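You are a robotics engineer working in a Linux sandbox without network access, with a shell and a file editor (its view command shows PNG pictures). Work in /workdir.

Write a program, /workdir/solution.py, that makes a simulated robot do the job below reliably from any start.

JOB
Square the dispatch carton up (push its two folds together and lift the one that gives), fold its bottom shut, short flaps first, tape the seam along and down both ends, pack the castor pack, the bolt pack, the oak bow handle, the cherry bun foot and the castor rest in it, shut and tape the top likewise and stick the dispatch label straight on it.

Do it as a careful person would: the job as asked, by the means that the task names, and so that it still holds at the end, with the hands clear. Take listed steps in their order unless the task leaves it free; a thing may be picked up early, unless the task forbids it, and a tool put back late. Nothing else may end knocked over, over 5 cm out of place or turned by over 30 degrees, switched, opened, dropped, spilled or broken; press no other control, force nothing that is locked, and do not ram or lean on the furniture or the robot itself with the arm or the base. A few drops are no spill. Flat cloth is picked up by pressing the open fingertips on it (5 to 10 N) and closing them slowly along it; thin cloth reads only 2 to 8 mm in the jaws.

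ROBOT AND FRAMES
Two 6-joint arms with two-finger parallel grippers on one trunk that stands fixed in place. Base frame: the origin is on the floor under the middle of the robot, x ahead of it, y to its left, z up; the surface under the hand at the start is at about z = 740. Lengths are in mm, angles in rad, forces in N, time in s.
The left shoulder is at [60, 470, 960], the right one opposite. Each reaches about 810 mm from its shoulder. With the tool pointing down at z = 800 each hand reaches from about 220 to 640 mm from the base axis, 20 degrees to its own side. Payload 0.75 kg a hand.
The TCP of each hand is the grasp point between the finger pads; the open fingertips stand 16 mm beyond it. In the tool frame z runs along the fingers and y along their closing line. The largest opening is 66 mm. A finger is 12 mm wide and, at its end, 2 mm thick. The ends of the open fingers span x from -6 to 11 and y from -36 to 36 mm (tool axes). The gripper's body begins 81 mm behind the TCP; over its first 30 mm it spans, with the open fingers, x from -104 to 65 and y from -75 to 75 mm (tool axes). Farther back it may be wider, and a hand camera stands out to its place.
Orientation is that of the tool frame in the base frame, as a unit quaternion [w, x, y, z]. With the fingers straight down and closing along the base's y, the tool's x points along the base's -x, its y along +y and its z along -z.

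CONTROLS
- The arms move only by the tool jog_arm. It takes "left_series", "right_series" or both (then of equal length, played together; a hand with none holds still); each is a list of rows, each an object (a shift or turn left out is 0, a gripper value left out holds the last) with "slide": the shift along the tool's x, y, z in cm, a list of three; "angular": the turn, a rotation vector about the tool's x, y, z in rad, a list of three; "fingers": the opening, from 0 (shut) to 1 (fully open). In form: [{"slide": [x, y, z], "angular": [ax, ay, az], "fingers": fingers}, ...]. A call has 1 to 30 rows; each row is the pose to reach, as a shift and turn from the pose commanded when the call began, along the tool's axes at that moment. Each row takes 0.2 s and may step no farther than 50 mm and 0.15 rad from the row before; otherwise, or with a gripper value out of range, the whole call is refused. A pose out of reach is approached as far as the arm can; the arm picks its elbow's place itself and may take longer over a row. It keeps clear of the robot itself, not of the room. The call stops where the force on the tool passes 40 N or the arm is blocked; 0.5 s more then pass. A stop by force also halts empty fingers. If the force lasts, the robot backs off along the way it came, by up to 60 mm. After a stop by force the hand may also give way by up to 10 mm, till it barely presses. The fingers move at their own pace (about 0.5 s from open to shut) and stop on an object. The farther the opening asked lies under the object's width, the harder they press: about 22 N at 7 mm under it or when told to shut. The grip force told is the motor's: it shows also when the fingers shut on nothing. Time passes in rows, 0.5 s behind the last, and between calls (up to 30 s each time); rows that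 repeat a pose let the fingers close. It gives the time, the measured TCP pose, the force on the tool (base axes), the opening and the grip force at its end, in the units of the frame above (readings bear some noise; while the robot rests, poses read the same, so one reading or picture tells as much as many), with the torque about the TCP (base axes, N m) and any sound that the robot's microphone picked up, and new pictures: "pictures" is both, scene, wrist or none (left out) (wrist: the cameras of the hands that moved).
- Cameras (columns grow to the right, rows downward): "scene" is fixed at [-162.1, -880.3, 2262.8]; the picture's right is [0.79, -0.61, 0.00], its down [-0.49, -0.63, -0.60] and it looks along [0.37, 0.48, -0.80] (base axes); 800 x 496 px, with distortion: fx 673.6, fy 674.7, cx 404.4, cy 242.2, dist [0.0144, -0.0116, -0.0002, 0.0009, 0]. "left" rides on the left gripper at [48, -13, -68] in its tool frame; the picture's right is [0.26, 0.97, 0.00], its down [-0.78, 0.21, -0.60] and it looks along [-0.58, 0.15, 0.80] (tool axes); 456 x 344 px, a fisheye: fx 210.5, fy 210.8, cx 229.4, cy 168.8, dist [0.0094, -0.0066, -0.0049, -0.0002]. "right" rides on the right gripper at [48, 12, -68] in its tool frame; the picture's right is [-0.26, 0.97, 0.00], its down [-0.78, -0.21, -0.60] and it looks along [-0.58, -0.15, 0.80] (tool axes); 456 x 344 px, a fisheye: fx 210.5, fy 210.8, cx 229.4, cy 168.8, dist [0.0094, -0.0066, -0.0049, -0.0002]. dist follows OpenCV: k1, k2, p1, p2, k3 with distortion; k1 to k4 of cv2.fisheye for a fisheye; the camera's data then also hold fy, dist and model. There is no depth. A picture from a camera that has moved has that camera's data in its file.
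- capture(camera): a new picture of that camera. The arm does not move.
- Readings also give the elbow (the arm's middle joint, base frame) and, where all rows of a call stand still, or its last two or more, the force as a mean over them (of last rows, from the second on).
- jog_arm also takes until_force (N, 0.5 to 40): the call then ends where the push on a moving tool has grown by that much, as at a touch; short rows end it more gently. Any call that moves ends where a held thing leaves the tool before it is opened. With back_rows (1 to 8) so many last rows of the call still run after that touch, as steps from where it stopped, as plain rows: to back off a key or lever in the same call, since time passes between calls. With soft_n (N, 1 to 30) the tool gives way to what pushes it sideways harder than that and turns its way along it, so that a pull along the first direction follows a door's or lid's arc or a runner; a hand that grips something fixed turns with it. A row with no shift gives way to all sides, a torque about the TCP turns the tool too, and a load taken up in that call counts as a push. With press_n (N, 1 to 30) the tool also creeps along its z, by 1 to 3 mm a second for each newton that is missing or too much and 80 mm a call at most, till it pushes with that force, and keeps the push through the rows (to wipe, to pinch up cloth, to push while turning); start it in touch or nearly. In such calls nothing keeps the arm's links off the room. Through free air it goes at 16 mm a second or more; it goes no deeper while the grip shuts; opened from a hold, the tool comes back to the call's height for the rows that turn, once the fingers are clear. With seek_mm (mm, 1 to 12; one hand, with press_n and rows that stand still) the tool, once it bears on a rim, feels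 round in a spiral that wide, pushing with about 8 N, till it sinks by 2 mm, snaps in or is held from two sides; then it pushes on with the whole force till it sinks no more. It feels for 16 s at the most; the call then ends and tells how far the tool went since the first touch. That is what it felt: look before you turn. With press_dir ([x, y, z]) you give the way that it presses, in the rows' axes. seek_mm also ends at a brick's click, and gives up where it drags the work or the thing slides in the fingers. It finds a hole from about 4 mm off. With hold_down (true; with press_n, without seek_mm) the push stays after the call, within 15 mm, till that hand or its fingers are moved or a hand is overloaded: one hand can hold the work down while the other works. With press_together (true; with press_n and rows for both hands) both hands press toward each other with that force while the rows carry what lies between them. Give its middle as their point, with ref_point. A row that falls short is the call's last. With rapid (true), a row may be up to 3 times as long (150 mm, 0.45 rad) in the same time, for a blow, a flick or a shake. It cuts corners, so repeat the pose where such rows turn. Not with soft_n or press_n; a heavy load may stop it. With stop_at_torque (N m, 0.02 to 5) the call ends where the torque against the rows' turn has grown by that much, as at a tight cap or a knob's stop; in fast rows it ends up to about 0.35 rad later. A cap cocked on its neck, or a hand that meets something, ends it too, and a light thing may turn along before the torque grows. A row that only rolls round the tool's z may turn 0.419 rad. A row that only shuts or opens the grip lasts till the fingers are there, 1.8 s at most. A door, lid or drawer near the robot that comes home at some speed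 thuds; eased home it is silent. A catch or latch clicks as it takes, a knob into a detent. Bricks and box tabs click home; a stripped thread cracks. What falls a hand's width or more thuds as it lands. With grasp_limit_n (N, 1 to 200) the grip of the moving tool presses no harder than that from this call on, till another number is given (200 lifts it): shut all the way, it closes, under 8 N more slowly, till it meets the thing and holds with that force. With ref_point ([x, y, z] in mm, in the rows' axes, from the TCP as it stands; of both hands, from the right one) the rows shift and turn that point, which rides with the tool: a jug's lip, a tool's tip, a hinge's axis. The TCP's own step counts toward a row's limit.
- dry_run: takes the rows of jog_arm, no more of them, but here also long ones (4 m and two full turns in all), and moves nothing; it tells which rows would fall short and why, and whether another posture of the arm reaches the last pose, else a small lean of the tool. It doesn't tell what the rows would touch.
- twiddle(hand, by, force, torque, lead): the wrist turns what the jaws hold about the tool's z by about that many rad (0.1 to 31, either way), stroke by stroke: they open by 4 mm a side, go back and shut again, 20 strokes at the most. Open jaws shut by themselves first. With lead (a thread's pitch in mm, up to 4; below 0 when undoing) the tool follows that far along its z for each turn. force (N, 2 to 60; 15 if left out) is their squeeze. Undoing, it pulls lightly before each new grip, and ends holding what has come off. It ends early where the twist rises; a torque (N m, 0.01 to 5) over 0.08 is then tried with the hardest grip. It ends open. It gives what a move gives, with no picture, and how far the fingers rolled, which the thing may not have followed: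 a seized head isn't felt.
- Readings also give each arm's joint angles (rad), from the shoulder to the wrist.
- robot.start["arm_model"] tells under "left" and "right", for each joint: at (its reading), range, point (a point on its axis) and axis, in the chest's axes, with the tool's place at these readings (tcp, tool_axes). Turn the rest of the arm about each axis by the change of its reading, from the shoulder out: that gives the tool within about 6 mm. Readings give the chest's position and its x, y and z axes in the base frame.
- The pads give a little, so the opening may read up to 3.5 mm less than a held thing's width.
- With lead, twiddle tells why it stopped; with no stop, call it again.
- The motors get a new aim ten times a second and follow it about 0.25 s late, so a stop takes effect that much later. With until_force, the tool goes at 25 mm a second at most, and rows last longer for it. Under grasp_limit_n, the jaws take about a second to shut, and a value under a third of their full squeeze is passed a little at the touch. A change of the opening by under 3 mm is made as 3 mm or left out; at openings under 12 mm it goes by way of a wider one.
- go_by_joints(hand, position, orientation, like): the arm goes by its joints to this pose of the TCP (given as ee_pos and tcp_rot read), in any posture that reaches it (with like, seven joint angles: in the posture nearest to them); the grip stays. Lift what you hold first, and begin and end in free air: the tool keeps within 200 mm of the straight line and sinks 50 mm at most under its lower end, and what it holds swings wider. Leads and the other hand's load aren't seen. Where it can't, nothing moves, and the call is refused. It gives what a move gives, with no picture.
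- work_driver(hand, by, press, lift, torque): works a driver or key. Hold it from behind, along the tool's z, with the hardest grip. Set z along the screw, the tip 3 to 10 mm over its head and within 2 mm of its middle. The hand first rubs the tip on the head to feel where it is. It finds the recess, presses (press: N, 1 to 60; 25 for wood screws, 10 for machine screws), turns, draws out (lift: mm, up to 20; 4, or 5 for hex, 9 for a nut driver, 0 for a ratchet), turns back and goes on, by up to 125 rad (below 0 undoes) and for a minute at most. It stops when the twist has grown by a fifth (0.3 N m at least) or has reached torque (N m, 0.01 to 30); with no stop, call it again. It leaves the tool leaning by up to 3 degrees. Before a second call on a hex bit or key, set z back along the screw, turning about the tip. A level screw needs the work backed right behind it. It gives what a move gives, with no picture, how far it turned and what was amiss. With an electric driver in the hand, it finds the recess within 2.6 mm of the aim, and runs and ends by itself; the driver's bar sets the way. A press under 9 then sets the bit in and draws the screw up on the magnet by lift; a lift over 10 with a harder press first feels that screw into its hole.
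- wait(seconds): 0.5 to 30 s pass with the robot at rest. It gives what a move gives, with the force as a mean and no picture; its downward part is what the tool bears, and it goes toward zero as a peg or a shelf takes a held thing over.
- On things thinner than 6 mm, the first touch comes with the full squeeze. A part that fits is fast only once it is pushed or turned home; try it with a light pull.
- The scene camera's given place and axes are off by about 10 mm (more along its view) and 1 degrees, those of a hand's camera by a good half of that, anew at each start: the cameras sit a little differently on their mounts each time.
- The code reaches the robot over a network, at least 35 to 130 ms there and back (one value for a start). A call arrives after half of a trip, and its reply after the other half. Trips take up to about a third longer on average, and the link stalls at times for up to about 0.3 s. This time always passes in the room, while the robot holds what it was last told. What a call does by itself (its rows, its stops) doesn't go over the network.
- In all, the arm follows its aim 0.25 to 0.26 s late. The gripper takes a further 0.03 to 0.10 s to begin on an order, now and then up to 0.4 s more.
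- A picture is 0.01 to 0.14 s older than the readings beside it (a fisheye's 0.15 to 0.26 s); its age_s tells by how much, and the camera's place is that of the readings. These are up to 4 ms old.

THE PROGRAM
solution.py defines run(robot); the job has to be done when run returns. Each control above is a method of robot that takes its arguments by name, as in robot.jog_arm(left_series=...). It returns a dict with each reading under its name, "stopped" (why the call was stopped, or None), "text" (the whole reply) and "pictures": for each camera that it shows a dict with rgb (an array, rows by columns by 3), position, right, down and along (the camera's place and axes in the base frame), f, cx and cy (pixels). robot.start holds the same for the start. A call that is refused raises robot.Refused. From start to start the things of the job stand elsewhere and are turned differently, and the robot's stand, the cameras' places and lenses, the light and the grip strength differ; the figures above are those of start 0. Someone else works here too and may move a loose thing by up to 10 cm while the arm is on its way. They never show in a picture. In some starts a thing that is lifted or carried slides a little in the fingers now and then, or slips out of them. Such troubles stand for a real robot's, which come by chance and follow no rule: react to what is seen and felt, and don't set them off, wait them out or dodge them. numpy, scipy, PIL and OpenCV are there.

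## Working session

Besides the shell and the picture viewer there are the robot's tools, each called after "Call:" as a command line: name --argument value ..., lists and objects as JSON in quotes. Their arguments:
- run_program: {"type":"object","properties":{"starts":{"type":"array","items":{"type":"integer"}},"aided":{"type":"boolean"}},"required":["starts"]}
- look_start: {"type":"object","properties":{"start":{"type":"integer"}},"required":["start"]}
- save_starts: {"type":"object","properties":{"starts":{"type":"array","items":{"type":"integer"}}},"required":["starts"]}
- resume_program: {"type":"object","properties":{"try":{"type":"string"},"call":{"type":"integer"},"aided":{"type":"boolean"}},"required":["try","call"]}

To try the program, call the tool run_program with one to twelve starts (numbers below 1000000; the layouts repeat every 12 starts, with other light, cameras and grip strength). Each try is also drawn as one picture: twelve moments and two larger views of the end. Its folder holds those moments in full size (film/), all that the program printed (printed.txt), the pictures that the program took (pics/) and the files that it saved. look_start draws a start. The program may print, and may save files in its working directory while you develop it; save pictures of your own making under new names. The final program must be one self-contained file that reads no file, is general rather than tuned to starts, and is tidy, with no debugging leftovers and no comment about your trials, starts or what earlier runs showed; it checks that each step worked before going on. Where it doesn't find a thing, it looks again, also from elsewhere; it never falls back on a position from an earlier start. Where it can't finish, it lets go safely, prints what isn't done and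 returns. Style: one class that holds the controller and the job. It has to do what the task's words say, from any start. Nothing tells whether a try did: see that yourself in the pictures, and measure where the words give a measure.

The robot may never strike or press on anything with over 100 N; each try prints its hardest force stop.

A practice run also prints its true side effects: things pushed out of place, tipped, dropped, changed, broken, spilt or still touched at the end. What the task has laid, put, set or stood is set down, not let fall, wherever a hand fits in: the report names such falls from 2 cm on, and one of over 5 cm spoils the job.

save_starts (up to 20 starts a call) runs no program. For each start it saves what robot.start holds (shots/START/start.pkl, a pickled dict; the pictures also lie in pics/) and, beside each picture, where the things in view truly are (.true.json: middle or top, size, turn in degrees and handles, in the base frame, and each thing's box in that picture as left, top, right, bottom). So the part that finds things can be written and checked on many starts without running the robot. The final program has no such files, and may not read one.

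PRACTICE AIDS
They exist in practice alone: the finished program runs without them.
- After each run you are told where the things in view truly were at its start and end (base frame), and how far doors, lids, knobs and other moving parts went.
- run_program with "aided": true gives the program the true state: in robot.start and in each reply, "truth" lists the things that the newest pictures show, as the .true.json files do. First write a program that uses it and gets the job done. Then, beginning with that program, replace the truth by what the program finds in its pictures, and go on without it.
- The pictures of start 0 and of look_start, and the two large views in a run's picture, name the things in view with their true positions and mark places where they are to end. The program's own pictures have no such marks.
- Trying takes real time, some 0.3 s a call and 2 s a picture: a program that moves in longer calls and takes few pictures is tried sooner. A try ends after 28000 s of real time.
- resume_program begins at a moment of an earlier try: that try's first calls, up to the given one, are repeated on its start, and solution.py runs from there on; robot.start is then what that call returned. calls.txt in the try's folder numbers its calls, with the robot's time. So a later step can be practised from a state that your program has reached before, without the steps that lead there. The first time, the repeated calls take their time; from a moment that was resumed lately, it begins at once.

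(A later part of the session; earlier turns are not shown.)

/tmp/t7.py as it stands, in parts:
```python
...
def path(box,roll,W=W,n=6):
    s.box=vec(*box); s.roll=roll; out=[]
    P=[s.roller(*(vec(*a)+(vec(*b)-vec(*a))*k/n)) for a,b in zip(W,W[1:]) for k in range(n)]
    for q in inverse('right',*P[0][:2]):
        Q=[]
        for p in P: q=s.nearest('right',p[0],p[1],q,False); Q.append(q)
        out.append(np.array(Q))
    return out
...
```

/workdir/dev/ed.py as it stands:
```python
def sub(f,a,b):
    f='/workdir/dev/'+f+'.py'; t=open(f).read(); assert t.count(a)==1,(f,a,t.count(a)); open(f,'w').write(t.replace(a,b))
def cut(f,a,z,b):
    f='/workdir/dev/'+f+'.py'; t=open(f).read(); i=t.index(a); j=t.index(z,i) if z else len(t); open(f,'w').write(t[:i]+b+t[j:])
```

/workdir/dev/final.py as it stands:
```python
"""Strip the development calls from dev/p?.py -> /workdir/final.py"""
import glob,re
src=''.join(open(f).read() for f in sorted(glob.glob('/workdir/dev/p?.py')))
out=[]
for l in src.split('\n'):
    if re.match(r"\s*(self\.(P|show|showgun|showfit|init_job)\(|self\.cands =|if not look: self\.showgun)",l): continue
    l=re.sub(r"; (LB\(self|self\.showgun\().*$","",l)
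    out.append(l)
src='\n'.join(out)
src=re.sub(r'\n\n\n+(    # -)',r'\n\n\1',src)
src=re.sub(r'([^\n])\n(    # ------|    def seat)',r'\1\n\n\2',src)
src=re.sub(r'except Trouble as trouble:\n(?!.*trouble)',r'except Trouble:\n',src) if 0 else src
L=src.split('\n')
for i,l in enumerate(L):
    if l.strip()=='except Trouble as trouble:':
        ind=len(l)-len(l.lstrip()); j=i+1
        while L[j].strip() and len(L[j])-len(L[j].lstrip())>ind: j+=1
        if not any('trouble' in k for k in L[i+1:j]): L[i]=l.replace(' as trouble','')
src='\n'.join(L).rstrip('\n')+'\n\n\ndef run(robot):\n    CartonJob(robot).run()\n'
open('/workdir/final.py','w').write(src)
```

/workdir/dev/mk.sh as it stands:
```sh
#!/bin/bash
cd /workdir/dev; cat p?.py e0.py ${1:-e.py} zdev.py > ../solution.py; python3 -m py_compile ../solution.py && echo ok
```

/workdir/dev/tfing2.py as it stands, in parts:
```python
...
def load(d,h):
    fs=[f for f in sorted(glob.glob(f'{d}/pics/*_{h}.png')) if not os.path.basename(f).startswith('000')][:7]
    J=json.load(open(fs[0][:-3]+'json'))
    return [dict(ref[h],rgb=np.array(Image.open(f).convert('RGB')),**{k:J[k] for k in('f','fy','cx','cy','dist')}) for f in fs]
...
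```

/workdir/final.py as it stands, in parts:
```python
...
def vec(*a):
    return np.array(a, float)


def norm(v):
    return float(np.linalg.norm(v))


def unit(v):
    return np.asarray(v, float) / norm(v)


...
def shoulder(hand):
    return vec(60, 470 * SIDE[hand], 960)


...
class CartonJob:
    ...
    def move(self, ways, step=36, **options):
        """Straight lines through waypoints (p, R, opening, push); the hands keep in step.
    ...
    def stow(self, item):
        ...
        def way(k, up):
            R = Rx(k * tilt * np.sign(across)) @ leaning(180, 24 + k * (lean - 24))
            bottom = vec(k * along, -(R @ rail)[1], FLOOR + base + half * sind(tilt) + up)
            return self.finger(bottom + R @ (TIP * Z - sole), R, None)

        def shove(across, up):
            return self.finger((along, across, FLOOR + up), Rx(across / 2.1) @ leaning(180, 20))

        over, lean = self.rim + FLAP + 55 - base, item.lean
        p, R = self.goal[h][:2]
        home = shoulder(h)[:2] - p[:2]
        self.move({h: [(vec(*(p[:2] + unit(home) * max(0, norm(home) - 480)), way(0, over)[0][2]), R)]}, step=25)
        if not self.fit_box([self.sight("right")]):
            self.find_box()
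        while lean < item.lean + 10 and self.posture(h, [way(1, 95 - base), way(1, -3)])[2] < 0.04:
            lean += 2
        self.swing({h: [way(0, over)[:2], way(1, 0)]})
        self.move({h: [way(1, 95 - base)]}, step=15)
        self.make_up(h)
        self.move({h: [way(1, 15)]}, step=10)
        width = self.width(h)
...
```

Call:
run_program --starts '[115,112]' --aided true

```text
start 115: the program ran to its end; ended at 622 s after 328 calls; force stops 0; side effects: none; picture: runs/117_start115/film.png
truly, at the start (base frame, mm): dispatch carton middle [386.0, 64.0, 742.0], turned -89.0 degrees; castor pack middle [464.0, 357.0, 757.0], turned 163.0 degrees; dispatch carton inside top [342.0, 64.0, 828.0], turned -89.0 degrees; bolt pack middle [363.0, 249.0, 755.0], turned 115.0 degrees; oak bow handle middle [298.0, 413.0, 755.0], turned -171.0 degrees; cherry bun foot middle [489.0, 244.0, 759.0], turned -170.0 degrees; castor rest middle [571.0, 243.0, 749.0], turned 67.0 degrees; dispatch label middle [606.0, -395.0, 815.0], turned -95.0 degrees; dispatch carton back bottom flap middle [295.0, -107.0, 752.0], turned to 0.0 degrees (shut 90.0, open 0.0); dispatch carton right bottom flap middle [299.0, -142.0, 745.0], turned to -0.0 degrees (shut 90.0, open 0.0); dispatch carton back wall middle [389.0, -105.0, 752.0], turned to 178.0 degrees (shut 90.0, open 0.0); dispatch carton front bottom flap middle [292.0, 63.0, 742.0], turned to 0.0 degrees (shut 90.0, open 0.0); dispatch carton left bottom flap middle [296.0, 98.0, 749.0], turned to 0.0 degrees (shut 90.0, open 0.0); dispatch carton right wall middle [389.0, -141.0, 745.0], turned to 2.0 degrees (shut 90.0, open 0.0); dispatch carton left wall middle [386.0, 100.0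, 749.0], turned to 2.0 degrees (shut 90.0, open 0.0); dispatch carton back top flap middle [482.0, -104.0, 752.0], turned to 0.0 degrees (shut 90.0, open 0.0)
truly, at the end (base frame, mm): dispatch carton middle [488.0, -9.0, 792.0], turned -90.0 degrees; castor pack middle [462.0, -9.0, 764.0], turned 88.0 degrees; dispatch carton inside top [401.0, -10.0, 748.0], turned -90.0 degrees; bolt pack middle [415.0, -20.0, 761.0], turned 88.0 degrees; oak bow handle middle [356.0, -11.0, 755.0], turned 90.0 degrees; cherry bun foot middle [415.0, -11.0, 794.0], turned 144.0 degrees; castor rest middle [392.0, 330.0, 749.0], turned -153.0 degrees; dispatch label middle [606.0, -395.0, 815.0], turned -95.0 degrees; dispatch carton right top flap middle [402.0, -134.0, 882.0], turned to -0.0 degrees (shut 90.0, open 0.0); dispatch carton back top flap middle [314.0, -15.0, 886.0], turned to -1.5 degrees (shut 90.0, open 0.0); dispatch carton front top flap middle [488.0, -9.0, 886.0], turned to -0.0 degrees (shut 90.0, open 0.0); dispatch carton left top flap middle [401.0, 110.0, 882.0], turned to 0.0 degrees (shut 90.0, open 0.0); dispatch carton right wall middle [402.0, -134.0, 792.0], turned to 88.3 degrees (shut 90.0, open 0.0); dispatch carton back wall middle [315.0, -15.0, 792.0], turned to 91.7 degrees (shut 90.0, open 0.0); dispatch carton right bottom flap middle [401.0, -91.0, 746.0], turned to 89.8 degrees (shut 90.0, open 0.0); dispatch carton left wall middle [401.0, 110.0, 792.0], turned to 88.3 degrees (shut 90.0, open 0.0)
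truly, parts that move: dispatch carton back bottom flap turns from 90 (shut) to 0 (open) degrees: 0 at the start, 0 to 90.3 on the way, 90.1 at the end; dispatch carton right bottom flap turns from 90 (shut) to 0 (open) degrees: -0 at the start, -0 to 147.9 on the way, 89.8 at the end; dispatch carton back wall turns from 90 (shut) to 0 (open) degrees: 178 at the start, 45 to 178 on the way, 91.7 at the end; dispatch carton front bottom flap turns from 90 (shut) to 0 (open) degrees: 0 at the start, -1.1 to 90.3 on the way, 90.1 at the end; dispatch carton left bottom flap turns from 90 (shut) to 0 (open) degrees: 0 at the start, 0 to 148.3 on the way, 89.8 at the end; dispatch carton right wall turns from 90 (shut) to 0 (open) degrees: 2 at the start, 2 to 135 on the way, 88.3 at the end; dispatch carton left wall turns from 90 (shut) to 0 (open) degrees: 2 at the start, 2 to 135 on the way, 88.3 at the end; dispatch carton back top flap turns from 90 (shut) to 0 (open) degrees: 0 at the start, -1.5 to 5.8 on the way, -1.5 at the end
Setback at 378 s: a move ended early: stopped in row 4 (left hand): the held thing left the tool; the commanded pose is now the measured one.
Setback at 480 s: test drop.
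Setback at 574 s: a move ended early: the arm fell short.
Setback at 580 s: the left arm cannot turn far enough at [ 492.  229. 1065.].
Setback at 584 s: the left arm cannot turn far enough at [ 488.  232. 1055.].
Setback at 588 s: the left arm cannot turn far enough at [ 489.  232. 1056.].
Setback at 593 s: the left arm cannot turn far enough at [ 489.  233. 1057.].
Setback at 598 s: the left arm cannot turn far enough at [ 490.  233. 1058.].
Not done: stopped because the castor rest could not be packed; still to do: pack it, fold its top shut, tape the top, label it.

start 112: the program ran to its end; ended at 867 s after 438 calls; force stops 0; side effects: none; picture: runs/117_start112/film.png
truly, at the start (base frame, mm): dispatch carton middle [408.0, 36.0, 742.0], turned -96.0 degrees; castor pack middle [517.0, 269.0, 757.0], turned 110.0 degrees; dispatch carton inside top [363.0, 40.0, 828.0], turned -96.0 degrees; bolt pack middle [626.0, 336.0, 755.0], turned -111.0 degrees; oak bow handle middle [408.0, 375.0, 755.0], turned 41.0 degrees; cherry bun foot middle [358.0, 230.0, 759.0], turned 155.0 degrees; castor rest middle [265.0, 303.0, 749.0], turned -136.0 degrees; dispatch label middle [411.0, -520.0, 815.0], turned -85.0 degrees; dispatch carton back bottom flap middle [297.0, -123.0, 752.0], turned to 0.0 degrees (shut 90.0, open 0.0); dispatch carton front bottom flap middle [314.0, 46.0, 742.0], turned to 0.0 degrees (shut 90.0, open 0.0); dispatch carton left bottom flap middle [322.0, 80.0, 749.0], turned to 0.0 degrees (shut 90.0, open 0.0); dispatch carton back wall middle [390.0, -133.0, 752.0], turned to 178.0 degrees (shut 90.0, open 0.0); dispatch carton left wall middle [411.0, 71.0, 749.0], turned to 2.0 degrees (shut 90.0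, open 0.0); dispatch carton left top flap middle [501.0, 61.0, 749.0], turned to 0.0 degrees (shut 90.0, open 0.0); dispatch carton back top flap middle [483.0, -143.0, 752.0], turned to 0.0 degrees (shut 90.0, open 0.0); dispatch carton front top flap middle [501.0, 26.0, 742.0], turned to 0.0 degrees (shut 90.0, open 0.0)
truly, at the end (base frame, mm): dispatch label middle [385.0, -77.0, 845.0], turned 46.0 degrees; dispatch carton back top flap middle [384.0, -75.0, 843.0], turned to 90.2 degrees (shut 90.0, open 0.0); dispatch carton front top flap middle [448.0, -14.0, 843.0], turned to 90.2 degrees (shut 90.0, open 0.0); dispatch carton left top flap middle [360.0, 11.0, 839.0], turned to 89.9 degrees (shut 90.0, open 0.0); dispatch carton right top flap middle [472.0, -100.0, 839.0], turned to 89.9 degrees (shut 90.0, open 0.0); dispatch carton back wall middle [354.0, -105.0, 792.0], turned to 89.4 degrees (shut 90.0, open 0.0); dispatch carton left wall middle [330.0, 41.0, 792.0], turned to 90.6 degrees (shut 90.0, open 0.0); dispatch carton right wall middle [502.0, -131.0, 792.0], turned to 90.6 degrees (shut 90.0, open 0.0); red tape gun middle [424.0, -350.0, 769.0], turned -2.0 degrees; leaflet middle [738.0, -101.0, 873.0], turned -89.0 degrees; label feeder middle [436.0, -518.0, 777.0], turned -85.0 degrees
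truly, parts that move: dispatch carton back bottom flap turns from 90 (shut) to 0 (open) degrees: 0 at the start, -1.5 to 90.3 on the way, 90 at the end; dispatch carton front bottom flap turns from 90 (shut) to 0 (open) degrees: 0 at the start, -1.4 to 90.3 on the way, 90.2 at the end; dispatch carton left bottom flap turns from 90 (shut) to 0 (open) degrees: 0 at the start, 0 to 147.6 on the way, 89.7 at the end; dispatch carton back wall turns from 90 (shut) to 0 (open) degrees: 178 at the start, 45 to 178 on the way, 89.4 at the end; dispatch carton left wall turns from 90 (shut) to 0 (open) degrees: 2 at the start, 2 to 135 on the way, 90.6 at the end; dispatch carton left top flap turns from 90 (shut) to 0 (open) degrees: 0 at the start, 0 to 147.1 on the way, 89.9 at the end; dispatch carton back top flap turns from 90 (shut) to 0 (open) degrees: 0 at the start, -1.5 to 90.3 on the way, 90.2 at the end; dispatch carton front top flap turns from 90 (shut) to 0 (open) degrees: 0 at the start, 0 to 90.3 on the way, 90.2 at the end
Setback at 464 s: test drop.
Setback at 565 s: test drop.
The carton is packed, taped and labelled.
```

```bash
cd /workdir; grep -nE '!!|DROP|MOVED|Trace|grip|down|pull' runs/117_start115/log.txt | cut -c1-220 | tail -40; echo; grep -E '!!|DROP|MOVED|Trace|grip|down|label|hangs|near' runs/117_start112/log.txt | cut -c1-220 | tail -40
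```

```text
84:   grip 44.7 8.9 [ 3.1 -1.4  0.8]
86:  !! a move ended early: stopped in row 4 (left hand): the held thing left the tool; the commanded pose is now the measured one
89:   grip 44.7 7.7 [ 2.6 -1.5  1.4]
91:   down [ 1.2 -2.2  6. ]
94:   grip 47.5 8.6 [ 2.2 -0.6 -0.2]
96:   down [-5.3 -2.8  4.5]
99:   grip 15.3 8.2 [ 3.2 -1.4 -0.4]
100:DROP 240 oak bow handle ([297.0, 468.0, 748.0], 156.0, 90)
101:  !! test drop
104:   grip 11.4 10.7 [ 4.  -0.6 -0.4]
106:   down [-0.4 -1.9  8.6]
111:   grip 52.8 6.0 [ 3.3 -1.9  1.5]
113:   down [ 1.  -2.5  2.2]
116:   grip 49.5 8.0 [ 3.1 -1.   2.4]
118:  !! a move ended early: the arm fell short
120:  !! the left arm cannot turn far enough at [ 492.  229. 1065.]
122:  !! the left arm cannot turn far enough at [ 488.  232. 1055.]
124:  !! the left arm cannot turn far enough at [ 489.  232. 1056.]
126:  !! the left arm cannot turn far enough at [ 489.  233. 1057.]
128:  !! the left arm cannot turn far enough at [ 490.  233. 1058.]
130:Traceback run:1927 g:2094 pack:1738 pack_item:1732 Trouble('the castor rest could not be packed')

   near [-1.7  2.4 -0.4] 0.987012987012987
   near [-2.   0.  -0.1] 0.9069767441860465
   grip 44.7 7.4 [ 4.2 -0.9  0.7]
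   down [-1.1 -0.3  0.6]
   grip 50.9 6.6 [ 3.8 -0.5  1. ]
   down [-3.8 -5.1  2.1]
   grip 13.3 6.5 [-2.9  1.8 -4.1]
DROP 223 oak bow handle ([413.0, 387.0, 748.0], 67.0, 90)
  !! test drop
   grip 11.5 7.0 [-1.4  2.4 -1.5]
   down [2.9 2.1 1.1]
   grip 52.9 6.6 [ 0.9 -1.4 -1.9]
   down [-1.1 -2.8  0.3]
   grip 48.4 6.8 [-4.1  3.  -2.2]
DROP 274 castor rest ([268.0, 310.0, 749.0], -129.0, 0)
  !! test drop
   grip 49.4 6.6 [-2.2  2.6 -1.4]
   down [-1.2  1.2  0.6]
   near [-1.7  2.4 -0.3] 0.987012987012987
   near [-2.2  0.3  0. ] 0.8923076923076924
   find label [ 404.4 -523.8    5.1] 0.9736842105263158
   near [ 399.2 -520.6    5.6   -6.2] 1.0
   near [ 400.1 -519.1    5.7   -5.4] 0.9841269841269841
414 shut l [126. -51. 113.] F[1. 0. 0.] r [-302.  363.  -19.] F[-2. -4. -1.] label (array([-337.,  339.,  -17.]), 50, 0)
419 over l [ 99.  43. 111.] F[ 2. -1.  0.] r [-11.  42. 102.] F[ 1.  4. -0.] label (array([18., 43., 74.]), 1, 45)
   hangs [ 1.8 -0.7] [ 0.  42.9 -0. ] q0.71
422 lay l [ 99.  43. 112.] F[ 2. -1.  1.] r [-39.  44.  11.] F[3. 3. 2.] label (array([ 1., 45., 11.]), 1, 1)
425 pressed l [ 8. 42.  5.] F[ 7. -2. 14.] r [-40.  43.  11.] F[3. 3. 1.] label (array([ 2., 45., 11.]), 1, 0)
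428 off l [ 8. 42.  5.] F[ 8. -1. 15.] r [-98.  46.  68.] F[-0. -1. -0.] label (array([-0., 44.,  2.]), 1, 0)
433 wiped l [60. 45. 92.] F[ 1. -0. -2.] r [-100.   45.   72.] F[ 1. -1. -1.] label (array([-1., 45.,  1.]), 1, 0)
   label [   2.7   42.6 -844. ] 1.0502765378456616 1.0
[438] label t=866.9 C[478, 16, 792] y-45 t90 a=90.6 bat=90 ft=90 lt=90 rt=90 
```

```bash
cd /workdir && sed -n 113,132p runs/117_start115/log.txt | cut -c1-330; python3 - <<'E'
import pickle,numpy as np
np.set_printoptions(precision=2,suppress=True,linewidth=200)
rec=pickle.load(open('runs/117_start115/rec.pkl','rb'))
for k in range(282,304):
    r=rec[k]
    if 'left_ee_pos' in r: print(k+1,r['t'],r['left_ee_pos'],r['left_joint angles'],r['left_grip_width'],[l[:260] for l in r['text'].split('\n') if 'reach' in l or 'short' in l])
E
grep -n "JOINT_LOW\b" dev/p0.py; sed -n 1,100p dev/p0.py
```

```text
   down [ 1.  -2.5  2.2]
283 cherry bun foot pc [3, -60, 24] y-2 t0 | pb [-8, -14, 21] y-2 t3 | ho [1, 46, 15] y0 t90 | fc [1, -14, 54] y54 t3
   item 285 castor r [570.5 239.    0. ] q0.90 err [-0.5 -4. ] -67.0
   grip 49.5 8.0 [ 3.1 -1.   2.4]
  >> 289 left hand out of reach, approached as far as the arm can: row 13 (row 13: joint 6 at its end (1 is at the shoulder); short by 4.0 mm and 0.017 rad)
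  !! a move ended early: the arm fell short
   fit 294 [400.2 -17.8  90.3  -2.6] q0.72 err [-1.3 -5.8  0.3]
  !! the left arm cannot turn far enough at [ 492.  229. 1065.]
   fit 299 [399.7 -17.7  90.3  -2.6] q0.75 err [-1.8 -5.7  0.3]
  !! the left arm cannot turn far enough at [ 488.  232. 1055.]
   fit 304 [400.  -16.5  90.2  -2.6] q0.74 err [-1.5 -4.5  0.2]
  !! the left arm cannot turn far enough at [ 489.  232. 1056.]
   fit 309 [400.1 -18.1  90.3  -2.6] q0.75 err [-1.4 -6.1  0.3]
  !! the left arm cannot turn far enough at [ 489.  233. 1057.]
   fit 314 [400.1 -18.1  90.3  -2.6] q0.74 err [-1.4 -6.1  0.3]
  !! the left arm cannot turn far enough at [ 490.  233. 1058.]
   fit 319 [400.2 -17.7  90.2  -2.5] q0.74 err [-1.3 -5.7  0.2]
Traceback run:1927 g:2094 pack:1738 pack_item:1732 Trouble('the castor rest could not be packed')
real 681 s, sim 622 s
283 559.0 [400.9, -12.1, 1020.5] [0.857, 0.665, 0.0, 0.764, 0.298, 1.408, -0.728] 64.6 []
284 564.0 [556.5, 231.2, 834.1] [0.532, 0.777, 0.0, 1.148, -0.255, 1.15, -1.82] 64.6 []
286 566.0 [570.1, 240.6, 764.3] [0.503, 0.913, 0.0, 1.138, -0.265, 1.018, -1.805] 64.6 []
287 568.8 [571.4, 241.2, 763.7] [0.501, 0.916, 0.0, 1.133, -0.269, 1.018, -1.801] 49.5 []
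288 570.1 [568.7, 242.1, 818.6] [0.501, 0.824, 0.0, 1.114, -0.246, 1.138, -1.847] 49.5 []
289 573.5 [533.8, 258.9, 835.8] [0.403, 0.443, 0.0, 1.948, 0.923, 0.052, -2.843] 49.5 ['left hand out of reach, approached as far as the arm can: row 13 (row 13: joint 6 at its end (1 is at the shoulder); short by 4.0 mm and 0.017 rad)']
290 576.5 [529.6, 265.0, 1103.0] [0.393, -0.066, 0.0, 1.955, 1.129, 0.052, -3.044] 49.5 []
291 577.5 [498.2, 230.0, 1083.8] [0.393, -0.066, 0.0, 1.96, 1.129, 0.304, -3.046] 49.5 []
292 578.3 [497.5, 230.5, 1082.1] [0.393, -0.066, 0.0, 1.96, 1.103, 0.307, -3.021] 49.5 []
293 579.5 [497.5, 230.6, 1082.1] [0.393, -0.068, 0.0, 1.96, 1.103, 0.307, -3.021] 49.5 []
295 581.2 [498.3, 230.6, 1101.5] [0.393, -0.082, 0.0, 1.908, 0.923, 0.344, -2.836] 49.5 []
296 582.0 [498.4, 230.6, 1101.8] [0.393, -0.082, 0.0, 1.908, 0.923, 0.344, -2.836] 49.5 []
297 582.8 [498.9, 230.6, 1102.2] [0.393, -0.082, 0.0, 1.908, 0.927, 0.342, -2.836] 49.5 []
298 584.0 [499.0, 230.6, 1102.4] [0.393, -0.082, 0.0, 1.906, 0.927, 0.342, -2.836] 49.5 []
300 585.8 [499.1, 230.7, 1102.7] [0.391, -0.082, 0.0, 1.906, 0.925, 0.342, -2.836] 49.5 []
301 586.5 [499.3, 230.6, 1103.7] [0.391, -0.082, 0.0, 1.904, 0.92, 0.342, -2.833] 49.5 []
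302 587.3 [499.4, 230.6, 1104.0] [0.391, -0.082, 0.0, 1.902, 0.922, 0.342, -2.833] 49.5 []
303 588.5 [499.5, 230.6, 1104.2] [0.391, -0.082, 0.0, 1.902, 0.922, 0.342, -2.833] 49.5 []
86:JOINT_LOW = vec(-3.054, -1.815, 0.3, -3.054, -1.833, -3.054)
141:    return float(np.min(np.minimum(q - JOINT_LOW, JOINT_HIGH - q)))
"""Square up, tape, pack, close and label a dispatch carton with two soft arms."""
from contextlib import suppress
from typing import NamedTuple

import cv2
import numpy as np
from scipy.ndimage import gaussian_filter, map_coordinates
from scipy.optimize import least_squares
from scipy.spatial.transform import Rotation


# ---------------------------------------------------------------- geometry (mm, degrees)

def vec(*a):
    return np.array(a, float)


def norm(v):
    return float(np.linalg.norm(v))


def unit(v):
    return np.asarray(v, float) / norm(v)


def sind(d):
    return np.sin(np.radians(d))


def cosd(d):
    return np.cos(np.radians(d))


def wrap(a, period=360.0):
    return (a + period / 2) % period - period / 2


def heading(v):
    return float(np.degrees(np.arctan2(v[1], v[0])))


def rot(v):
    """Rotation matrix of a rotation vector in radians."""
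    return cv2.Rodrigues(np.asarray(v, float))[0]


def rotvec(R):
    return Rotation.from_matrix(R).as_rotvec()


def Rx(d):
    return rot([np.radians(d), 0, 0])


def Ry(d):
    return rot([0, np.radians(d), 0])


def Rz(d):
    return rot([0, 0, np.radians(d)])


def axes(z, y):
    """Orientation with this z axis and its y axis as near to y as can be."""
    z = unit(z)
    y = unit(y - z * np.dot(y, z))
    return np.column_stack([np.cross(y, z), y, z])


X, Y, Z = np.eye(3)
DOWN = axes(-Z, Y)
TABLE = 740.0


def leaning(head, lean, roll=0):
    """Tool tipped from straight down toward a heading; at roll 0 its camera is underneath."""
    return Rz(head) @ Ry(-lean) @ DOWN @ Rz(roll)


# ---------------------------------------------------------------- the arms

HANDS = ("left", "right")
SIDE = {"left": 1, "right": -1}
UPPER_ARM, FOREARM, HAND, ELBOW_BEND, TIP = 305.9, 300.0, 200.0, 0.1965, 16.0
FULL_OPEN = 66.0
JOINT_LOW = vec(-3.054, -1.815, 0.3, -3.054, -1.833, -3.054)
JOINT_HIGH = vec(3.054, 1.222, 3.107, 3.054, 2.199, 3.054)
STIFFNESS = vec(72, 250, 227, 70, 160, 22)                  # N m / rad
FRICTION = np.radians([0.25, 0.6, 0.58, 0.25, 0.18, 0.4])   # lag behind the command
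SAG = np.radians([0, 0.13, 0.15, 0.85, 0.5, 0])             # per N m of own weight
FLEX = np.radians([0, 0, 0, 1.1, 0.5, 0])                   # per N m, unseen by the motors
HAND_OUTLINE = np.array([(x, y * s, z) for s in (-1, 1) for x, y, z in (
    (0, 36, 16), (0, 45, -35), (0, 75, -81), (0, 75, -115), (-104, 25, -81), (-104, 25, -125),
    (65, 25, -65), (65, 25, -110), (0, 35, -200))], float)


def shoulder(hand):
    return vec(60, 470 * SIDE[hand], 960)
```

```bash
cd /workdir && python3 - <<'E'
import sys; sys.path.insert(0,'/workdir/dev')
from ed import *
sub('p6','''        home = shoulder(h)[:2] - p[:2]
        self.move({h: [(vec(*(p[:2] + unit(home) * max(0, norm(home) - 480)), way(0, over)[0][2]), R)]}, step=25)
''','''        home, top = shoulder(h)[:2] - p[:2], way(0, over)[0][2]
        if p[2] < top:
            self.move({h: [(vec(*(p[:2] + unit(home) * max(0, norm(home) - 480)), top), R)]}, step=25)
''')
E
sh dev/mk.sh && dev/mall 0 4 7 9 && python3 dev/final.py && cp final.py solution.py && cp final.py keep/final_v5.py && wc -l solution.py && awk 'length>120' solution.py | wc -l; grep -nE "self\.P\(|LB\(|IT\(|show|truth|init_job|cands|import os|pickle" solution.py; python3 -m pyflakes solution.py 2>&1 | head; diff keep/final_v4.py solution.py | grep -c '^[<>]'
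```

```text
ok
0 real 13 s, sim 694 s
4 real 14 s, sim 681 s
7 real 14 s, sim 681 s
9 real 14 s, sim 706 s
1907 solution.py
0
852:        """The camera's pose as the flat carton shows it, in the carton's frame."""
973:        """Bring what is known of the carton into line with pictures; tells whether they show it."""
1487:        """How many spots along the seam and down both ends show in a picture, but not the tape's colour."""
python3.13: No module named pyflakes
125
```

Call:
run_program --starts '[120,121,122,123,124,125,126,127,128,129,130,131]'

```text
start 120: the program ran to its end; ended at 797 s after 398 calls; force stops 0; side effects: none; picture: runs/118_start120/film.png
truly, at the start (base frame, mm): castor pack middle [459.0, 400.0, 757.0], turned 156.0 degrees; dispatch carton inside top [429.0, 69.0, 828.0], turned -105.0 degrees; bolt pack middle [565.0, 266.0, 755.0], turned -123.0 degrees; oak bow handle middle [423.0, 285.0, 755.0], turned 104.0 degrees; cherry bun foot middle [670.0, 282.0, 759.0], turned -176.0 degrees; castor rest middle [324.0, 363.0, 749.0], turned -139.0 degrees; dispatch label middle [462.0, -498.0, 815.0], turned -86.0 degrees; dispatch carton back bottom flap middle [336.0, -82.0, 752.0], turned to 0.0 degrees (shut 90.0, open 0.0); dispatch carton back wall middle [427.0, -107.0, 752.0], turned to 178.0 degrees (shut 90.0, open 0.0); dispatch carton front bottom flap middle [382.0, 82.0, 742.0], turned to 0.0 degrees (shut 90.0, open 0.0); dispatch carton left bottom flap middle [395.0, 115.0, 749.0], turned to 0.0 degrees (shut 90.0, open 0.0); dispatch carton left wall middle [481.0, 91.0, 749.0], turned to 2.0 degrees (shut 90.0, open 0.0); dispatch carton back top flap middle [517.0, -132.0, 752.0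], turned to 0.0 degrees (shut 90.0, open 0.0); dispatch carton front top flap middle [562.0, 32.0, 742.0], turned to 0.0 degrees (shut 90.0, open 0.0); dispatch carton left top flap middle [568.0, 67.0, 749.0], turned to 0.0 degrees (shut 90.0, open 0.0); red tape gun middle [545.0, -319.0, 769.0], turned 0.0 degrees
truly, at the end (base frame, mm): dispatch label middle [381.0, -81.0, 845.0], turned 45.0 degrees; dispatch carton back top flap middle [380.0, -80.0, 843.0], turned to 90.2 degrees (shut 90.0, open 0.0); dispatch carton left top flap middle [357.0, 5.0, 839.0], turned to 89.9 degrees (shut 90.0, open 0.0); dispatch carton front top flap middle [445.0, -21.0, 843.0], turned to 90.2 degrees (shut 90.0, open 0.0); dispatch carton right top flap middle [468.0, -106.0, 839.0], turned to 89.9 degrees (shut 90.0, open 0.0); dispatch carton back wall middle [350.0, -110.0, 792.0], turned to 89.0 degrees (shut 90.0, open 0.0); dispatch carton left wall middle [327.0, 36.0, 792.0], turned to 91.0 degrees (shut 90.0, open 0.0); dispatch carton right wall middle [498.0, -137.0, 792.0], turned to 91.0 degrees (shut 90.0, open 0.0); red tape gun middle [536.0, -303.0, 769.0], turned 0.0 degrees; label feeder middle [488.0, -496.0, 777.0], turned -86.0 degrees
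truly, parts that move: dispatch carton back bottom flap turns from 90 (shut) to 0 (open) degrees: 0 at the start, -0.4 to 90.3 on the way, 90 at the end; dispatch carton back wall turns from 90 (shut) to 0 (open) degrees: 178 at the start, 45 to 178 on the way, 89 at the end; dispatch carton front bottom flap turns from 90 (shut) to 0 (open) degrees: 0 at the start, -0.5 to 90.3 on the way, 90 at the end; dispatch carton left bottom flap turns from 90 (shut) to 0 (open) degrees: 0 at the start, 0 to 147.6 on the way, 89.7 at the end; dispatch carton left wall turns from 90 (shut) to 0 (open) degrees: 2 at the start, 2 to 135 on the way, 91 at the end; dispatch carton back top flap turns from 90 (shut) to 0 (open) degrees: 0 at the start, -1.6 to 90.3 on the way, 90.2 at the end; dispatch carton front top flap turns from 90 (shut) to 0 (open) degrees: 0 at the start, 0 to 90.3 on the way, 90.2 at the end; dispatch carton left top flap turns from 90 (shut) to 0 (open) degrees: 0 at the start, 0 to 147.1 on the way, 89.9 at the end
The carton is packed, taped and labelled.

start 121: the program ran to its end; ended at 773 s after 394 calls; force stops 0; side effects: none; picture: runs/118_start121/film.png
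truly, at the start (base frame, mm): dispatch carton middle [424.0, 24.0, 742.0], turned -74.0 degrees; castor pack middle [605.0, 327.0, 757.0], turned 137.0 degrees; dispatch carton inside top [381.0, 11.0, 828.0], turned -74.0 degrees; bolt pack middle [493.0, 248.0, 755.0], turned 21.0 degrees; oak bow handle middle [442.0, 413.0, 755.0], turned 50.0 degrees; cherry bun foot middle [310.0, 375.0, 759.0], turned -11.0 degrees; castor rest middle [387.0, 275.0, 749.0], turned 28.0 degrees; dispatch label middle [418.0, -533.0, 815.0], turned -76.0 degrees; dispatch carton front bottom flap middle [334.0, -3.0, 742.0], turned to 0.0 degrees (shut 90.0, open 0.0); dispatch carton left bottom flap middle [328.0, 32.0, 749.0], turned to 0.0 degrees (shut 90.0, open 0.0); dispatch carton left wall middle [414.0, 58.0, 749.0], turned to 2.0 degrees (shut 90.0, open 0.0); dispatch carton back bottom flap middle [382.0, -166.0, 752.0], turned to 0.0 degrees (shut 90.0, open 0.0); dispatch carton back wall middle [472.0, -139.0, 752.0], turned to 178.0 degrees (shut 90.0, open 0.0); dispatch carton left top flap middle [500.0, 83.0, 749.0], turned to 0.0 degrees (shut 90.0, open 0.0); dispatch carton front top flap middle [514.0, 50.0, 742.0], turned to 0.0 degrees (shut 90.0, open 0.0); dispatch carton back top flap middle [562.0, -112.0, 752.0], turned to 0.0 degrees (shut 90.0, open 0.0)
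truly, at the end (base frame, mm): dispatch carton middle [469.0, 8.0, 792.0], turned -45.0 degrees; dispatch label middle [377.0, -90.0, 845.0], turned 45.0 degrees; dispatch carton back top flap middle [376.0, -84.0, 843.0], turned to 90.2 degrees (shut 90.0, open 0.0); dispatch carton front top flap middle [438.0, -22.0, 843.0], turned to 90.1 degrees (shut 90.0, open 0.0); dispatch carton left top flap middle [352.0, 3.0, 839.0], turned to 89.9 degrees (shut 90.0, open 0.0); dispatch carton right top flap middle [462.0, -109.0, 839.0], turned to 89.9 degrees (shut 90.0, open 0.0); dispatch carton back wall middle [345.0, -114.0, 792.0], turned to 90.1 degrees (shut 90.0, open 0.0); dispatch carton left wall middle [321.0, 33.0, 792.0], turned to 89.9 degrees (shut 90.0, open 0.0); dispatch carton right wall middle [493.0, -140.0, 792.0], turned to 89.9 degrees (shut 90.0, open 0.0); red tape gun middle [486.0, -343.0, 769.0], turned -2.0 degrees; label feeder middle [444.0, -527.0, 777.0], turned -76.0 degrees
truly, parts that move: dispatch carton front bottom flap turns from 90 (shut) to 0 (open) degrees: 0 at the start, -0.4 to 90.4 on the way, 90 at the end; dispatch carton left bottom flap turns from 90 (shut) to 0 (open) degrees: 0 at the start, 0 to 148 on the way, 89.7 at the end; dispatch carton left wall turns from 90 (shut) to 0 (open) degrees: 2 at the start, 2 to 135 on the way, 89.9 at the end; dispatch carton back bottom flap turns from 90 (shut) to 0 (open) degrees: 0 at the start, 0 to 90.4 on the way, 90 at the end; dispatch carton back wall turns from 90 (shut) to 0 (open) degrees: 178 at the start, 45 to 178 on the way, 90.1 at the end; dispatch carton left top flap turns from 90 (shut) to 0 (open) degrees: 0 at the start, 0 to 147.1 on the way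, 89.9 at the end; dispatch carton front top flap turns from 90 (shut) to 0 (open) degrees: 0 at the start, 0 to 90.3 on the way, 90.1 at the end; dispatch carton back top flap turns from 90 (shut) to 0 (open) degrees: 0 at the start, -1.4 to 90.3 on the way, 90.2 at the end
The carton is packed, taped and labelled.

start 122: the program ran to its end; ended at 769 s after 392 calls; force stops 0; side effects: none; picture: runs/118_start122/film.png
truly, at the start (base frame, mm): dispatch carton middle [503.0, 18.0, 742.0], turned -106.0 degrees; castor pack middle [547.0, 270.0, 757.0], turned 11.0 degrees; dispatch carton inside top [460.0, 31.0, 828.0], turned -106.0 degrees; bolt pack middle [555.0, 387.0, 755.0], turned 56.0 degrees; oak bow handle middle [427.0, 295.0, 755.0], turned -97.0 degrees; cherry bun foot middle [360.0, 216.0, 759.0], turned -51.0 degrees; castor rest middle [354.0, 338.0, 749.0], turned 138.0 degrees; dispatch label middle [678.0, -512.0, 815.0], turned -82.0 degrees; dispatch carton back bottom flap middle [365.0, -118.0, 752.0], turned to 0.0 degrees (shut 90.0, open 0.0); dispatch carton back wall middle [455.0, -145.0, 752.0], turned to 178.0 degrees (shut 90.0, open 0.0); dispatch carton front bottom flap middle [413.0, 45.0, 742.0], turned to 0.0 degrees (shut 90.0, open 0.0); dispatch carton left bottom flap middle [426.0, 77.0, 749.0], turned to 0.0 degrees (shut 90.0, open 0.0); dispatch carton left wall middle [513.0, 52.0, 749.0], turned to 2.0 degrees (shut 90.0, open 0.0); dispatch carton back top flap middle [545.0, -171.0, 752.0], turned to 0.0 degrees (shut 90.0, open 0.0); dispatch carton front top flap middle [593.0, -8.0, 742.0], turned to 0.0 degrees (shut 90.0, open 0.0); dispatch carton left top flap middle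 [599.0, 27.0, 749.0], turned to 0.0 degrees (shut 90.0, open 0.0)
truly, at the end (base frame, mm): dispatch carton middle [471.0, 12.0, 792.0], turned -45.0 degrees; dispatch label middle [379.0, -78.0, 845.0], turned 45.0 degrees; dispatch carton back top flap middle [379.0, -80.0, 843.0], turned to 90.2 degrees (shut 90.0, open 0.0); dispatch carton left top flap middle [354.0, 7.0, 839.0], turned to 89.9 degrees (shut 90.0, open 0.0); dispatch carton front top flap middle [440.0, -18.0, 843.0], turned to 90.2 degrees (shut 90.0, open 0.0); dispatch carton right top flap middle [465.0, -105.0, 839.0], turned to 89.9 degrees (shut 90.0, open 0.0); dispatch carton back wall middle [348.0, -110.0, 792.0], turned to 90.4 degrees (shut 90.0, open 0.0); dispatch carton left wall middle [324.0, 38.0, 792.0], turned to 89.6 degrees (shut 90.0, open 0.0); dispatch carton right wall middle [495.0, -136.0, 792.0], turned to 89.6 degrees (shut 90.0, open 0.0); red tape gun middle [564.0, -338.0, 769.0], turned -8.0 degrees
truly, parts that move: dispatch carton back bottom flap turns from 90 (shut) to 0 (open) degrees: 0 at the start, -1.5 to 90.3 on the way, 90 at the end; dispatch carton back wall turns from 90 (shut) to 0 (open) degrees: 178 at the start, 45 to 178 on the way, 90.4 at the end; dispatch carton front bottom flap turns from 90 (shut) to 0 (open) degrees: 0 at the start, -1.4 to 90.3 on the way, 90 at the end; dispatch carton left bottom flap turns from 90 (shut) to 0 (open) degrees: 0 at the start, 0 to 147.3 on the way, 89.7 at the end; dispatch carton left wall turns from 90 (shut) to 0 (open) degrees: 2 at the start, 2 to 135 on the way, 89.6 at the end; dispatch carton back top flap turns from 90 (shut) to 0 (open) degrees: 0 at the start, -1.5 to 90.3 on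 the way, 90.2 at the end; dispatch carton front top flap turns from 90 (shut) to 0 (open) degrees: 0 at the start, 0 to 90.3 on the way, 90.2 at the end; dispatch carton left top flap turns from 90 (shut) to 0 (open) degrees: 0 at the start, 0 to 147.1 on the way, 89.9 at the end
The carton is packed, taped and labelled.

start 123: the program ran to its end; ended at 912 s after 491 calls; force stops 0; side effects: none; picture: runs/118_start123/film.png
truly, at the start (base frame, mm): dispatch carton middle [491.0, 16.0, 742.0], turned -111.0 degrees; castor pack middle [647.0, 286.0, 757.0], turned -155.0 degrees; dispatch carton inside top [449.0, 32.0, 828.0], turned -111.0 degrees; bolt pack middle [469.0, 291.0, 755.0], turned 47.0 degrees; oak bow handle middle [533.0, 409.0, 755.0], turned 169.0 degrees; cherry bun foot middle [372.0, 220.0, 759.0], turned -95.0 degrees; castor rest middle [377.0, 318.0, 749.0], turned 26.0 degrees; dispatch label middle [580.0, -527.0, 815.0], turned -94.0 degrees; dispatch carton back bottom flap middle [342.0, -108.0, 752.0], turned to 0.0 degrees (shut 90.0, open 0.0); dispatch carton left bottom flap middle [420.0, 81.0, 749.0], turned to 0.0 degrees (shut 90.0, open 0.0); dispatch carton back wall middle [429.0, -142.0, 752.0], turned to 178.0 degrees (shut 90.0, open 0.0); dispatch carton front bottom flap middle [403.0, 50.0, 742.0], turned to 0.0 degrees (shut 90.0, open 0.0); dispatch carton left wall middle [503.0, 49.0, 749.0], turned to 2.0 degrees (shut 90.0, open 0.0); dispatch carton back top flap middle [517.0, -176.0, 752.0], turned to 0.0 degrees (shut 90.0, open 0.0); dispatch carton front top flap middle [578.0, -18.0, 742.0], turned to 0.0 degrees (shut 90.0, open 0.0); dispatch carton left top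 flap middle [587.0, 16.0, 749.0], turned to 0.0 degrees (shut 90.0, open 0.0)
truly, at the end (base frame, mm): dispatch carton middle [467.0, 10.0, 792.0], turned -46.0 degrees; dispatch label middle [370.0, -86.0, 845.0], turned 44.0 degrees; dispatch carton back top flap middle [377.0, -85.0, 843.0], turned to 90.2 degrees (shut 90.0, open 0.0); dispatch carton front top flap middle [436.0, -20.0, 843.0], turned to 90.2 degrees (shut 90.0, open 0.0); dispatch carton left top flap middle [352.0, 5.0, 839.0], turned to 89.9 degrees (shut 90.0, open 0.0); dispatch carton right top flap middle [460.0, -109.0, 839.0], turned to 89.9 degrees (shut 90.0, open 0.0); dispatch carton back wall middle [346.0, -115.0, 792.0], turned to 92.0 degrees (shut 90.0, open 0.0); dispatch carton left wall middle [321.0, 35.0, 792.0], turned to 88.0 degrees (shut 90.0, open 0.0); dispatch carton right wall middle [491.0, -139.0, 792.0], turned to 88.0 degrees (shut 90.0, open 0.0); red tape gun middle [545.0, -372.0, 769.0], turned -6.0 degrees
truly, parts that move: dispatch carton back bottom flap turns from 90 (shut) to 0 (open) degrees: 0 at the start, -1.5 to 90.3 on the way, 90 at the end; dispatch carton left bottom flap turns from 90 (shut) to 0 (open) degrees: 0 at the start, 0 to 147.7 on the way, 89.7 at the end; dispatch carton back wall turns from 90 (shut) to 0 (open) degrees: 178 at the start, 45 to 178 on the way, 92 at the end; dispatch carton front bottom flap turns from 90 (shut) to 0 (open) degrees: 0 at the start, -1.5 to 90.3 on the way, 90 at the end; dispatch carton left wall turns from 90 (shut) to 0 (open) degrees: 2 at the start, 2 to 135 on the way, 88 at the end; dispatch carton back top flap turns from 90 (shut) to 0 (open) degrees: 0 at the start, -1.5 to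 90.3 on the way, 90.2 at the end; dispatch carton front top flap turns from 90 (shut) to 0 (open) degrees: 0 at the start, -0.2 to 90.3 on the way, 90.2 at the end; dispatch carton left top flap turns from 90 (shut) to 0 (open) degrees: 0 at the start, 0 to 147.1 on the way, 89.9 at the end
Setback at 227 s: the right hand cannot reach [ 661. -287.  957.].
Setback at 281 s: the right hand cannot reach [ 664. -291.  958.].
Setback at 326 s: the tape gun sits badly in the hand.
Setback at 630 s: the castor rest is not where it was.
The carton is packed, taped and labelled.

start 124: the program ran to its end; ended at 770 s after 395 calls; force stops 0; side effects: none; picture: runs/118_start124/film.png
truly, at the start (base frame, mm): dispatch carton middle [408.0, 36.0, 742.0], turned -96.0 degrees; castor pack middle [517.0, 269.0, 757.0], turned 110.0 degrees; dispatch carton inside top [363.0, 40.0, 828.0], turned -96.0 degrees; bolt pack middle [626.0, 336.0, 755.0], turned -111.0 degrees; oak bow handle middle [408.0, 375.0, 755.0], turned 41.0 degrees; cherry bun foot middle [358.0, 230.0, 759.0], turned 155.0 degrees; castor rest middle [265.0, 303.0, 749.0], turned -136.0 degrees; dispatch label middle [411.0, -520.0, 815.0], turned -85.0 degrees; dispatch carton back bottom flap middle [297.0, -123.0, 752.0], turned to 0.0 degrees (shut 90.0, open 0.0); dispatch carton front bottom flap middle [314.0, 46.0, 742.0], turned to 0.0 degrees (shut 90.0, open 0.0); dispatch carton left bottom flap middle [322.0, 80.0, 749.0], turned to 0.0 degrees (shut 90.0, open 0.0); dispatch carton back wall middle [390.0, -133.0, 752.0], turned to 178.0 degrees (shut 90.0, open 0.0); dispatch carton left wall middle [411.0, 71.0, 749.0], turned to 2.0 degrees (shut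 90.0, open 0.0); dispatch carton back top flap middle [483.0, -143.0, 752.0], turned to 0.0 degrees (shut 90.0, open 0.0); dispatch carton front top flap middle [501.0, 26.0, 742.0], turned to 0.0 degrees (shut 90.0, open 0.0); dispatch carton left top flap middle [501.0, 61.0, 749.0], turned to 0.0 degrees (shut 90.0, open 0.0)
truly, at the end (base frame, mm): dispatch carton middle [479.0, 14.0, 792.0], turned -45.0 degrees; dispatch label middle [390.0, -82.0, 845.0], turned 45.0 degrees; dispatch carton back top flap middle [386.0, -78.0, 843.0], turned to 90.2 degrees (shut 90.0, open 0.0); dispatch carton front top flap middle [448.0, -17.0, 843.0], turned to 90.2 degrees (shut 90.0, open 0.0); dispatch carton left top flap middle [361.0, 8.0, 839.0], turned to 89.9 degrees (shut 90.0, open 0.0); dispatch carton right top flap middle [473.0, -103.0, 839.0], turned to 89.9 degrees (shut 90.0, open 0.0); dispatch carton back wall middle [355.0, -108.0, 792.0], turned to 89.6 degrees (shut 90.0, open 0.0); dispatch carton left wall middle [331.0, 39.0, 792.0], turned to 90.4 degrees (shut 90.0, open 0.0); dispatch carton right wall middle [503.0, -134.0, 792.0], turned to 90.4 degrees (shut 90.0, open 0.0); red tape gun middle [422.0, -348.0, 769.0], turned -2.0 degrees; leaflet middle [738.0, -99.0, 873.0], turned -89.0 degrees; label feeder middle [436.0, -518.0, 777.0], turned -85.0 degrees
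truly, parts that move: dispatch carton back bottom flap turns from 90 (shut) to 0 (open) degrees: 0 at the start, 0 to 90.4 on the way, 90 at the end; dispatch carton front bottom flap turns from 90 (shut) to 0 (open) degrees: 0 at the start, 0 to 90.4 on the way, 90 at the end; dispatch carton left bottom flap turns from 90 (shut) to 0 (open) degrees: 0 at the start, 0 to 147.4 on the way, 89.7 at the end; dispatch carton back wall turns from 90 (shut) to 0 (open) degrees: 178 at the start, 45 to 178 on the way, 89.6 at the end; dispatch carton left wall turns from 90 (shut) to 0 (open) degrees: 2 at the start, 2 to 135 on the way, 90.4 at the end; dispatch carton back top flap turns from 90 (shut) to 0 (open) degrees: 0 at the start, -1.9 to 90.3 on the way, 90.2 at the end; dispatch carton front top flap turns from 90 (shut) to 0 (open) degrees: 0 at the start, 0 to 90.3 on the way, 90.2 at the end; dispatch carton left top flap turns from 90 (shut) to 0 (open) degrees: 0 at the start, 0 to 147.1 on the way, 89.9 at the end
The carton is packed, taped and labelled.

start 125: the program ran to its end; ended at 797 s after 393 calls; force stops 0; side effects: none; picture: runs/118_start125/film.png
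truly, at the start (base frame, mm): dispatch carton middle [445.0, 53.0, 742.0], turned -93.0 degrees; castor pack middle [416.0, 231.0, 757.0], turned 28.0 degrees; dispatch carton inside top [401.0, 54.0, 828.0], turned -93.0 degrees; bolt pack middle [571.0, 262.0, 755.0], turned 15.0 degrees; oak bow handle middle [515.0, 415.0, 755.0], turned -36.0 degrees; cherry bun foot middle [646.0, 376.0, 759.0], turned -87.0 degrees; castor rest middle [375.0, 312.0, 749.0], turned -89.0 degrees; dispatch label middle [629.0, -521.0, 815.0], turned -92.0 degrees; dispatch carton back bottom flap middle [344.0, -113.0, 752.0], turned to 0.0 degrees (shut 90.0, open 0.0); dispatch carton front bottom flap middle [352.0, 57.0, 742.0], turned to 0.0 degrees (shut 90.0, open 0.0); dispatch carton left wall middle [447.0, 88.0, 749.0], turned to 2.0 degrees (shut 90.0, open 0.0); dispatch carton back wall middle [438.0, -117.0, 752.0], turned to 178.0 degrees (shut 90.0, open 0.0); dispatch carton left bottom flap middle [357.0, 92.0, 749.0], turned to 0.0 degrees (shut 90.0, open 0.0); dispatch carton left top flap middle [537.0, 84.0, 749.0], turned to 0.0 degrees (shut 90.0, open 0.0); dispatch carton front top flap middle [539.0, 48.0, 742.0], turned to 0.0 degrees (shut 90.0, open 0.0); dispatch carton back top flap middle [532.0, -121.0, 752.0], turned to 0.0 degrees (shut 90.0, open 0.0)
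truly, at the end (base frame, mm): dispatch carton middle [474.0, 4.0, 792.0], turned -46.0 degrees; dispatch label middle [382.0, -91.0, 845.0], turned 43.0 degrees; dispatch carton back top flap middle [380.0, -87.0, 843.0], turned to 90.2 degrees (shut 90.0, open 0.0); dispatch carton front top flap middle [442.0, -26.0, 843.0], turned to 90.2 degrees (shut 90.0, open 0.0); dispatch carton left top flap middle [357.0, 1.0, 839.0], turned to 89.9 degrees (shut 90.0, open 0.0); dispatch carton right top flap middle [465.0, -113.0, 839.0], turned to 89.9 degrees (shut 90.0, open 0.0); dispatch carton back wall middle [349.0, -117.0, 792.0], turned to 90.6 degrees (shut 90.0, open 0.0); dispatch carton left wall middle [327.0, 32.0, 792.0], turned to 89.4 degrees (shut 90.0, open 0.0); dispatch carton right wall middle [495.0, -145.0, 792.0], turned to 89.4 degrees (shut 90.0, open 0.0); red tape gun middle [498.0, -310.0, 769.0], turned 4.0 degrees; leaflet middle [801.0, 67.0, 873.0], turned -98.0 degrees
truly, parts that move: dispatch carton back bottom flap turns from 90 (shut) to 0 (open) degrees: 0 at the start, 0 to 90.3 on the way, 90 at the end; dispatch carton front bottom flap turns from 90 (shut) to 0 (open) degrees: 0 at the start, -0.2 to 90.3 on the way, 90 at the end; dispatch carton left wall turns from 90 (shut) to 0 (open) degrees: 2 at the start, 2 to 135 on the way, 89.4 at the end; dispatch carton back wall turns from 90 (shut) to 0 (open) degrees: 178 at the start, 45 to 178 on the way, 90.6 at the end; dispatch carton left bottom flap turns from 90 (shut) to 0 (open) degrees: 0 at the start, 0 to 148 on the way, 89.7 at the end; dispatch carton left top flap turns from 90 (shut) to 0 (open) degrees: 0 at the start, 0 to 147.1 on the way, 89.9 at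 the end; dispatch carton front top flap turns from 90 (shut) to 0 (open) degrees: 0 at the start, -0.7 to 90.3 on the way, 90.2 at the end; dispatch carton back top flap turns from 90 (shut) to 0 (open) degrees: 0 at the start, -1.5 to 90.3 on the way, 90.2 at the end
The carton is packed, taped and labelled.

start 126: the program ran to its end; ended at 769 s after 398 calls; force stops 0; side effects: none; picture: runs/118_start126/film.png
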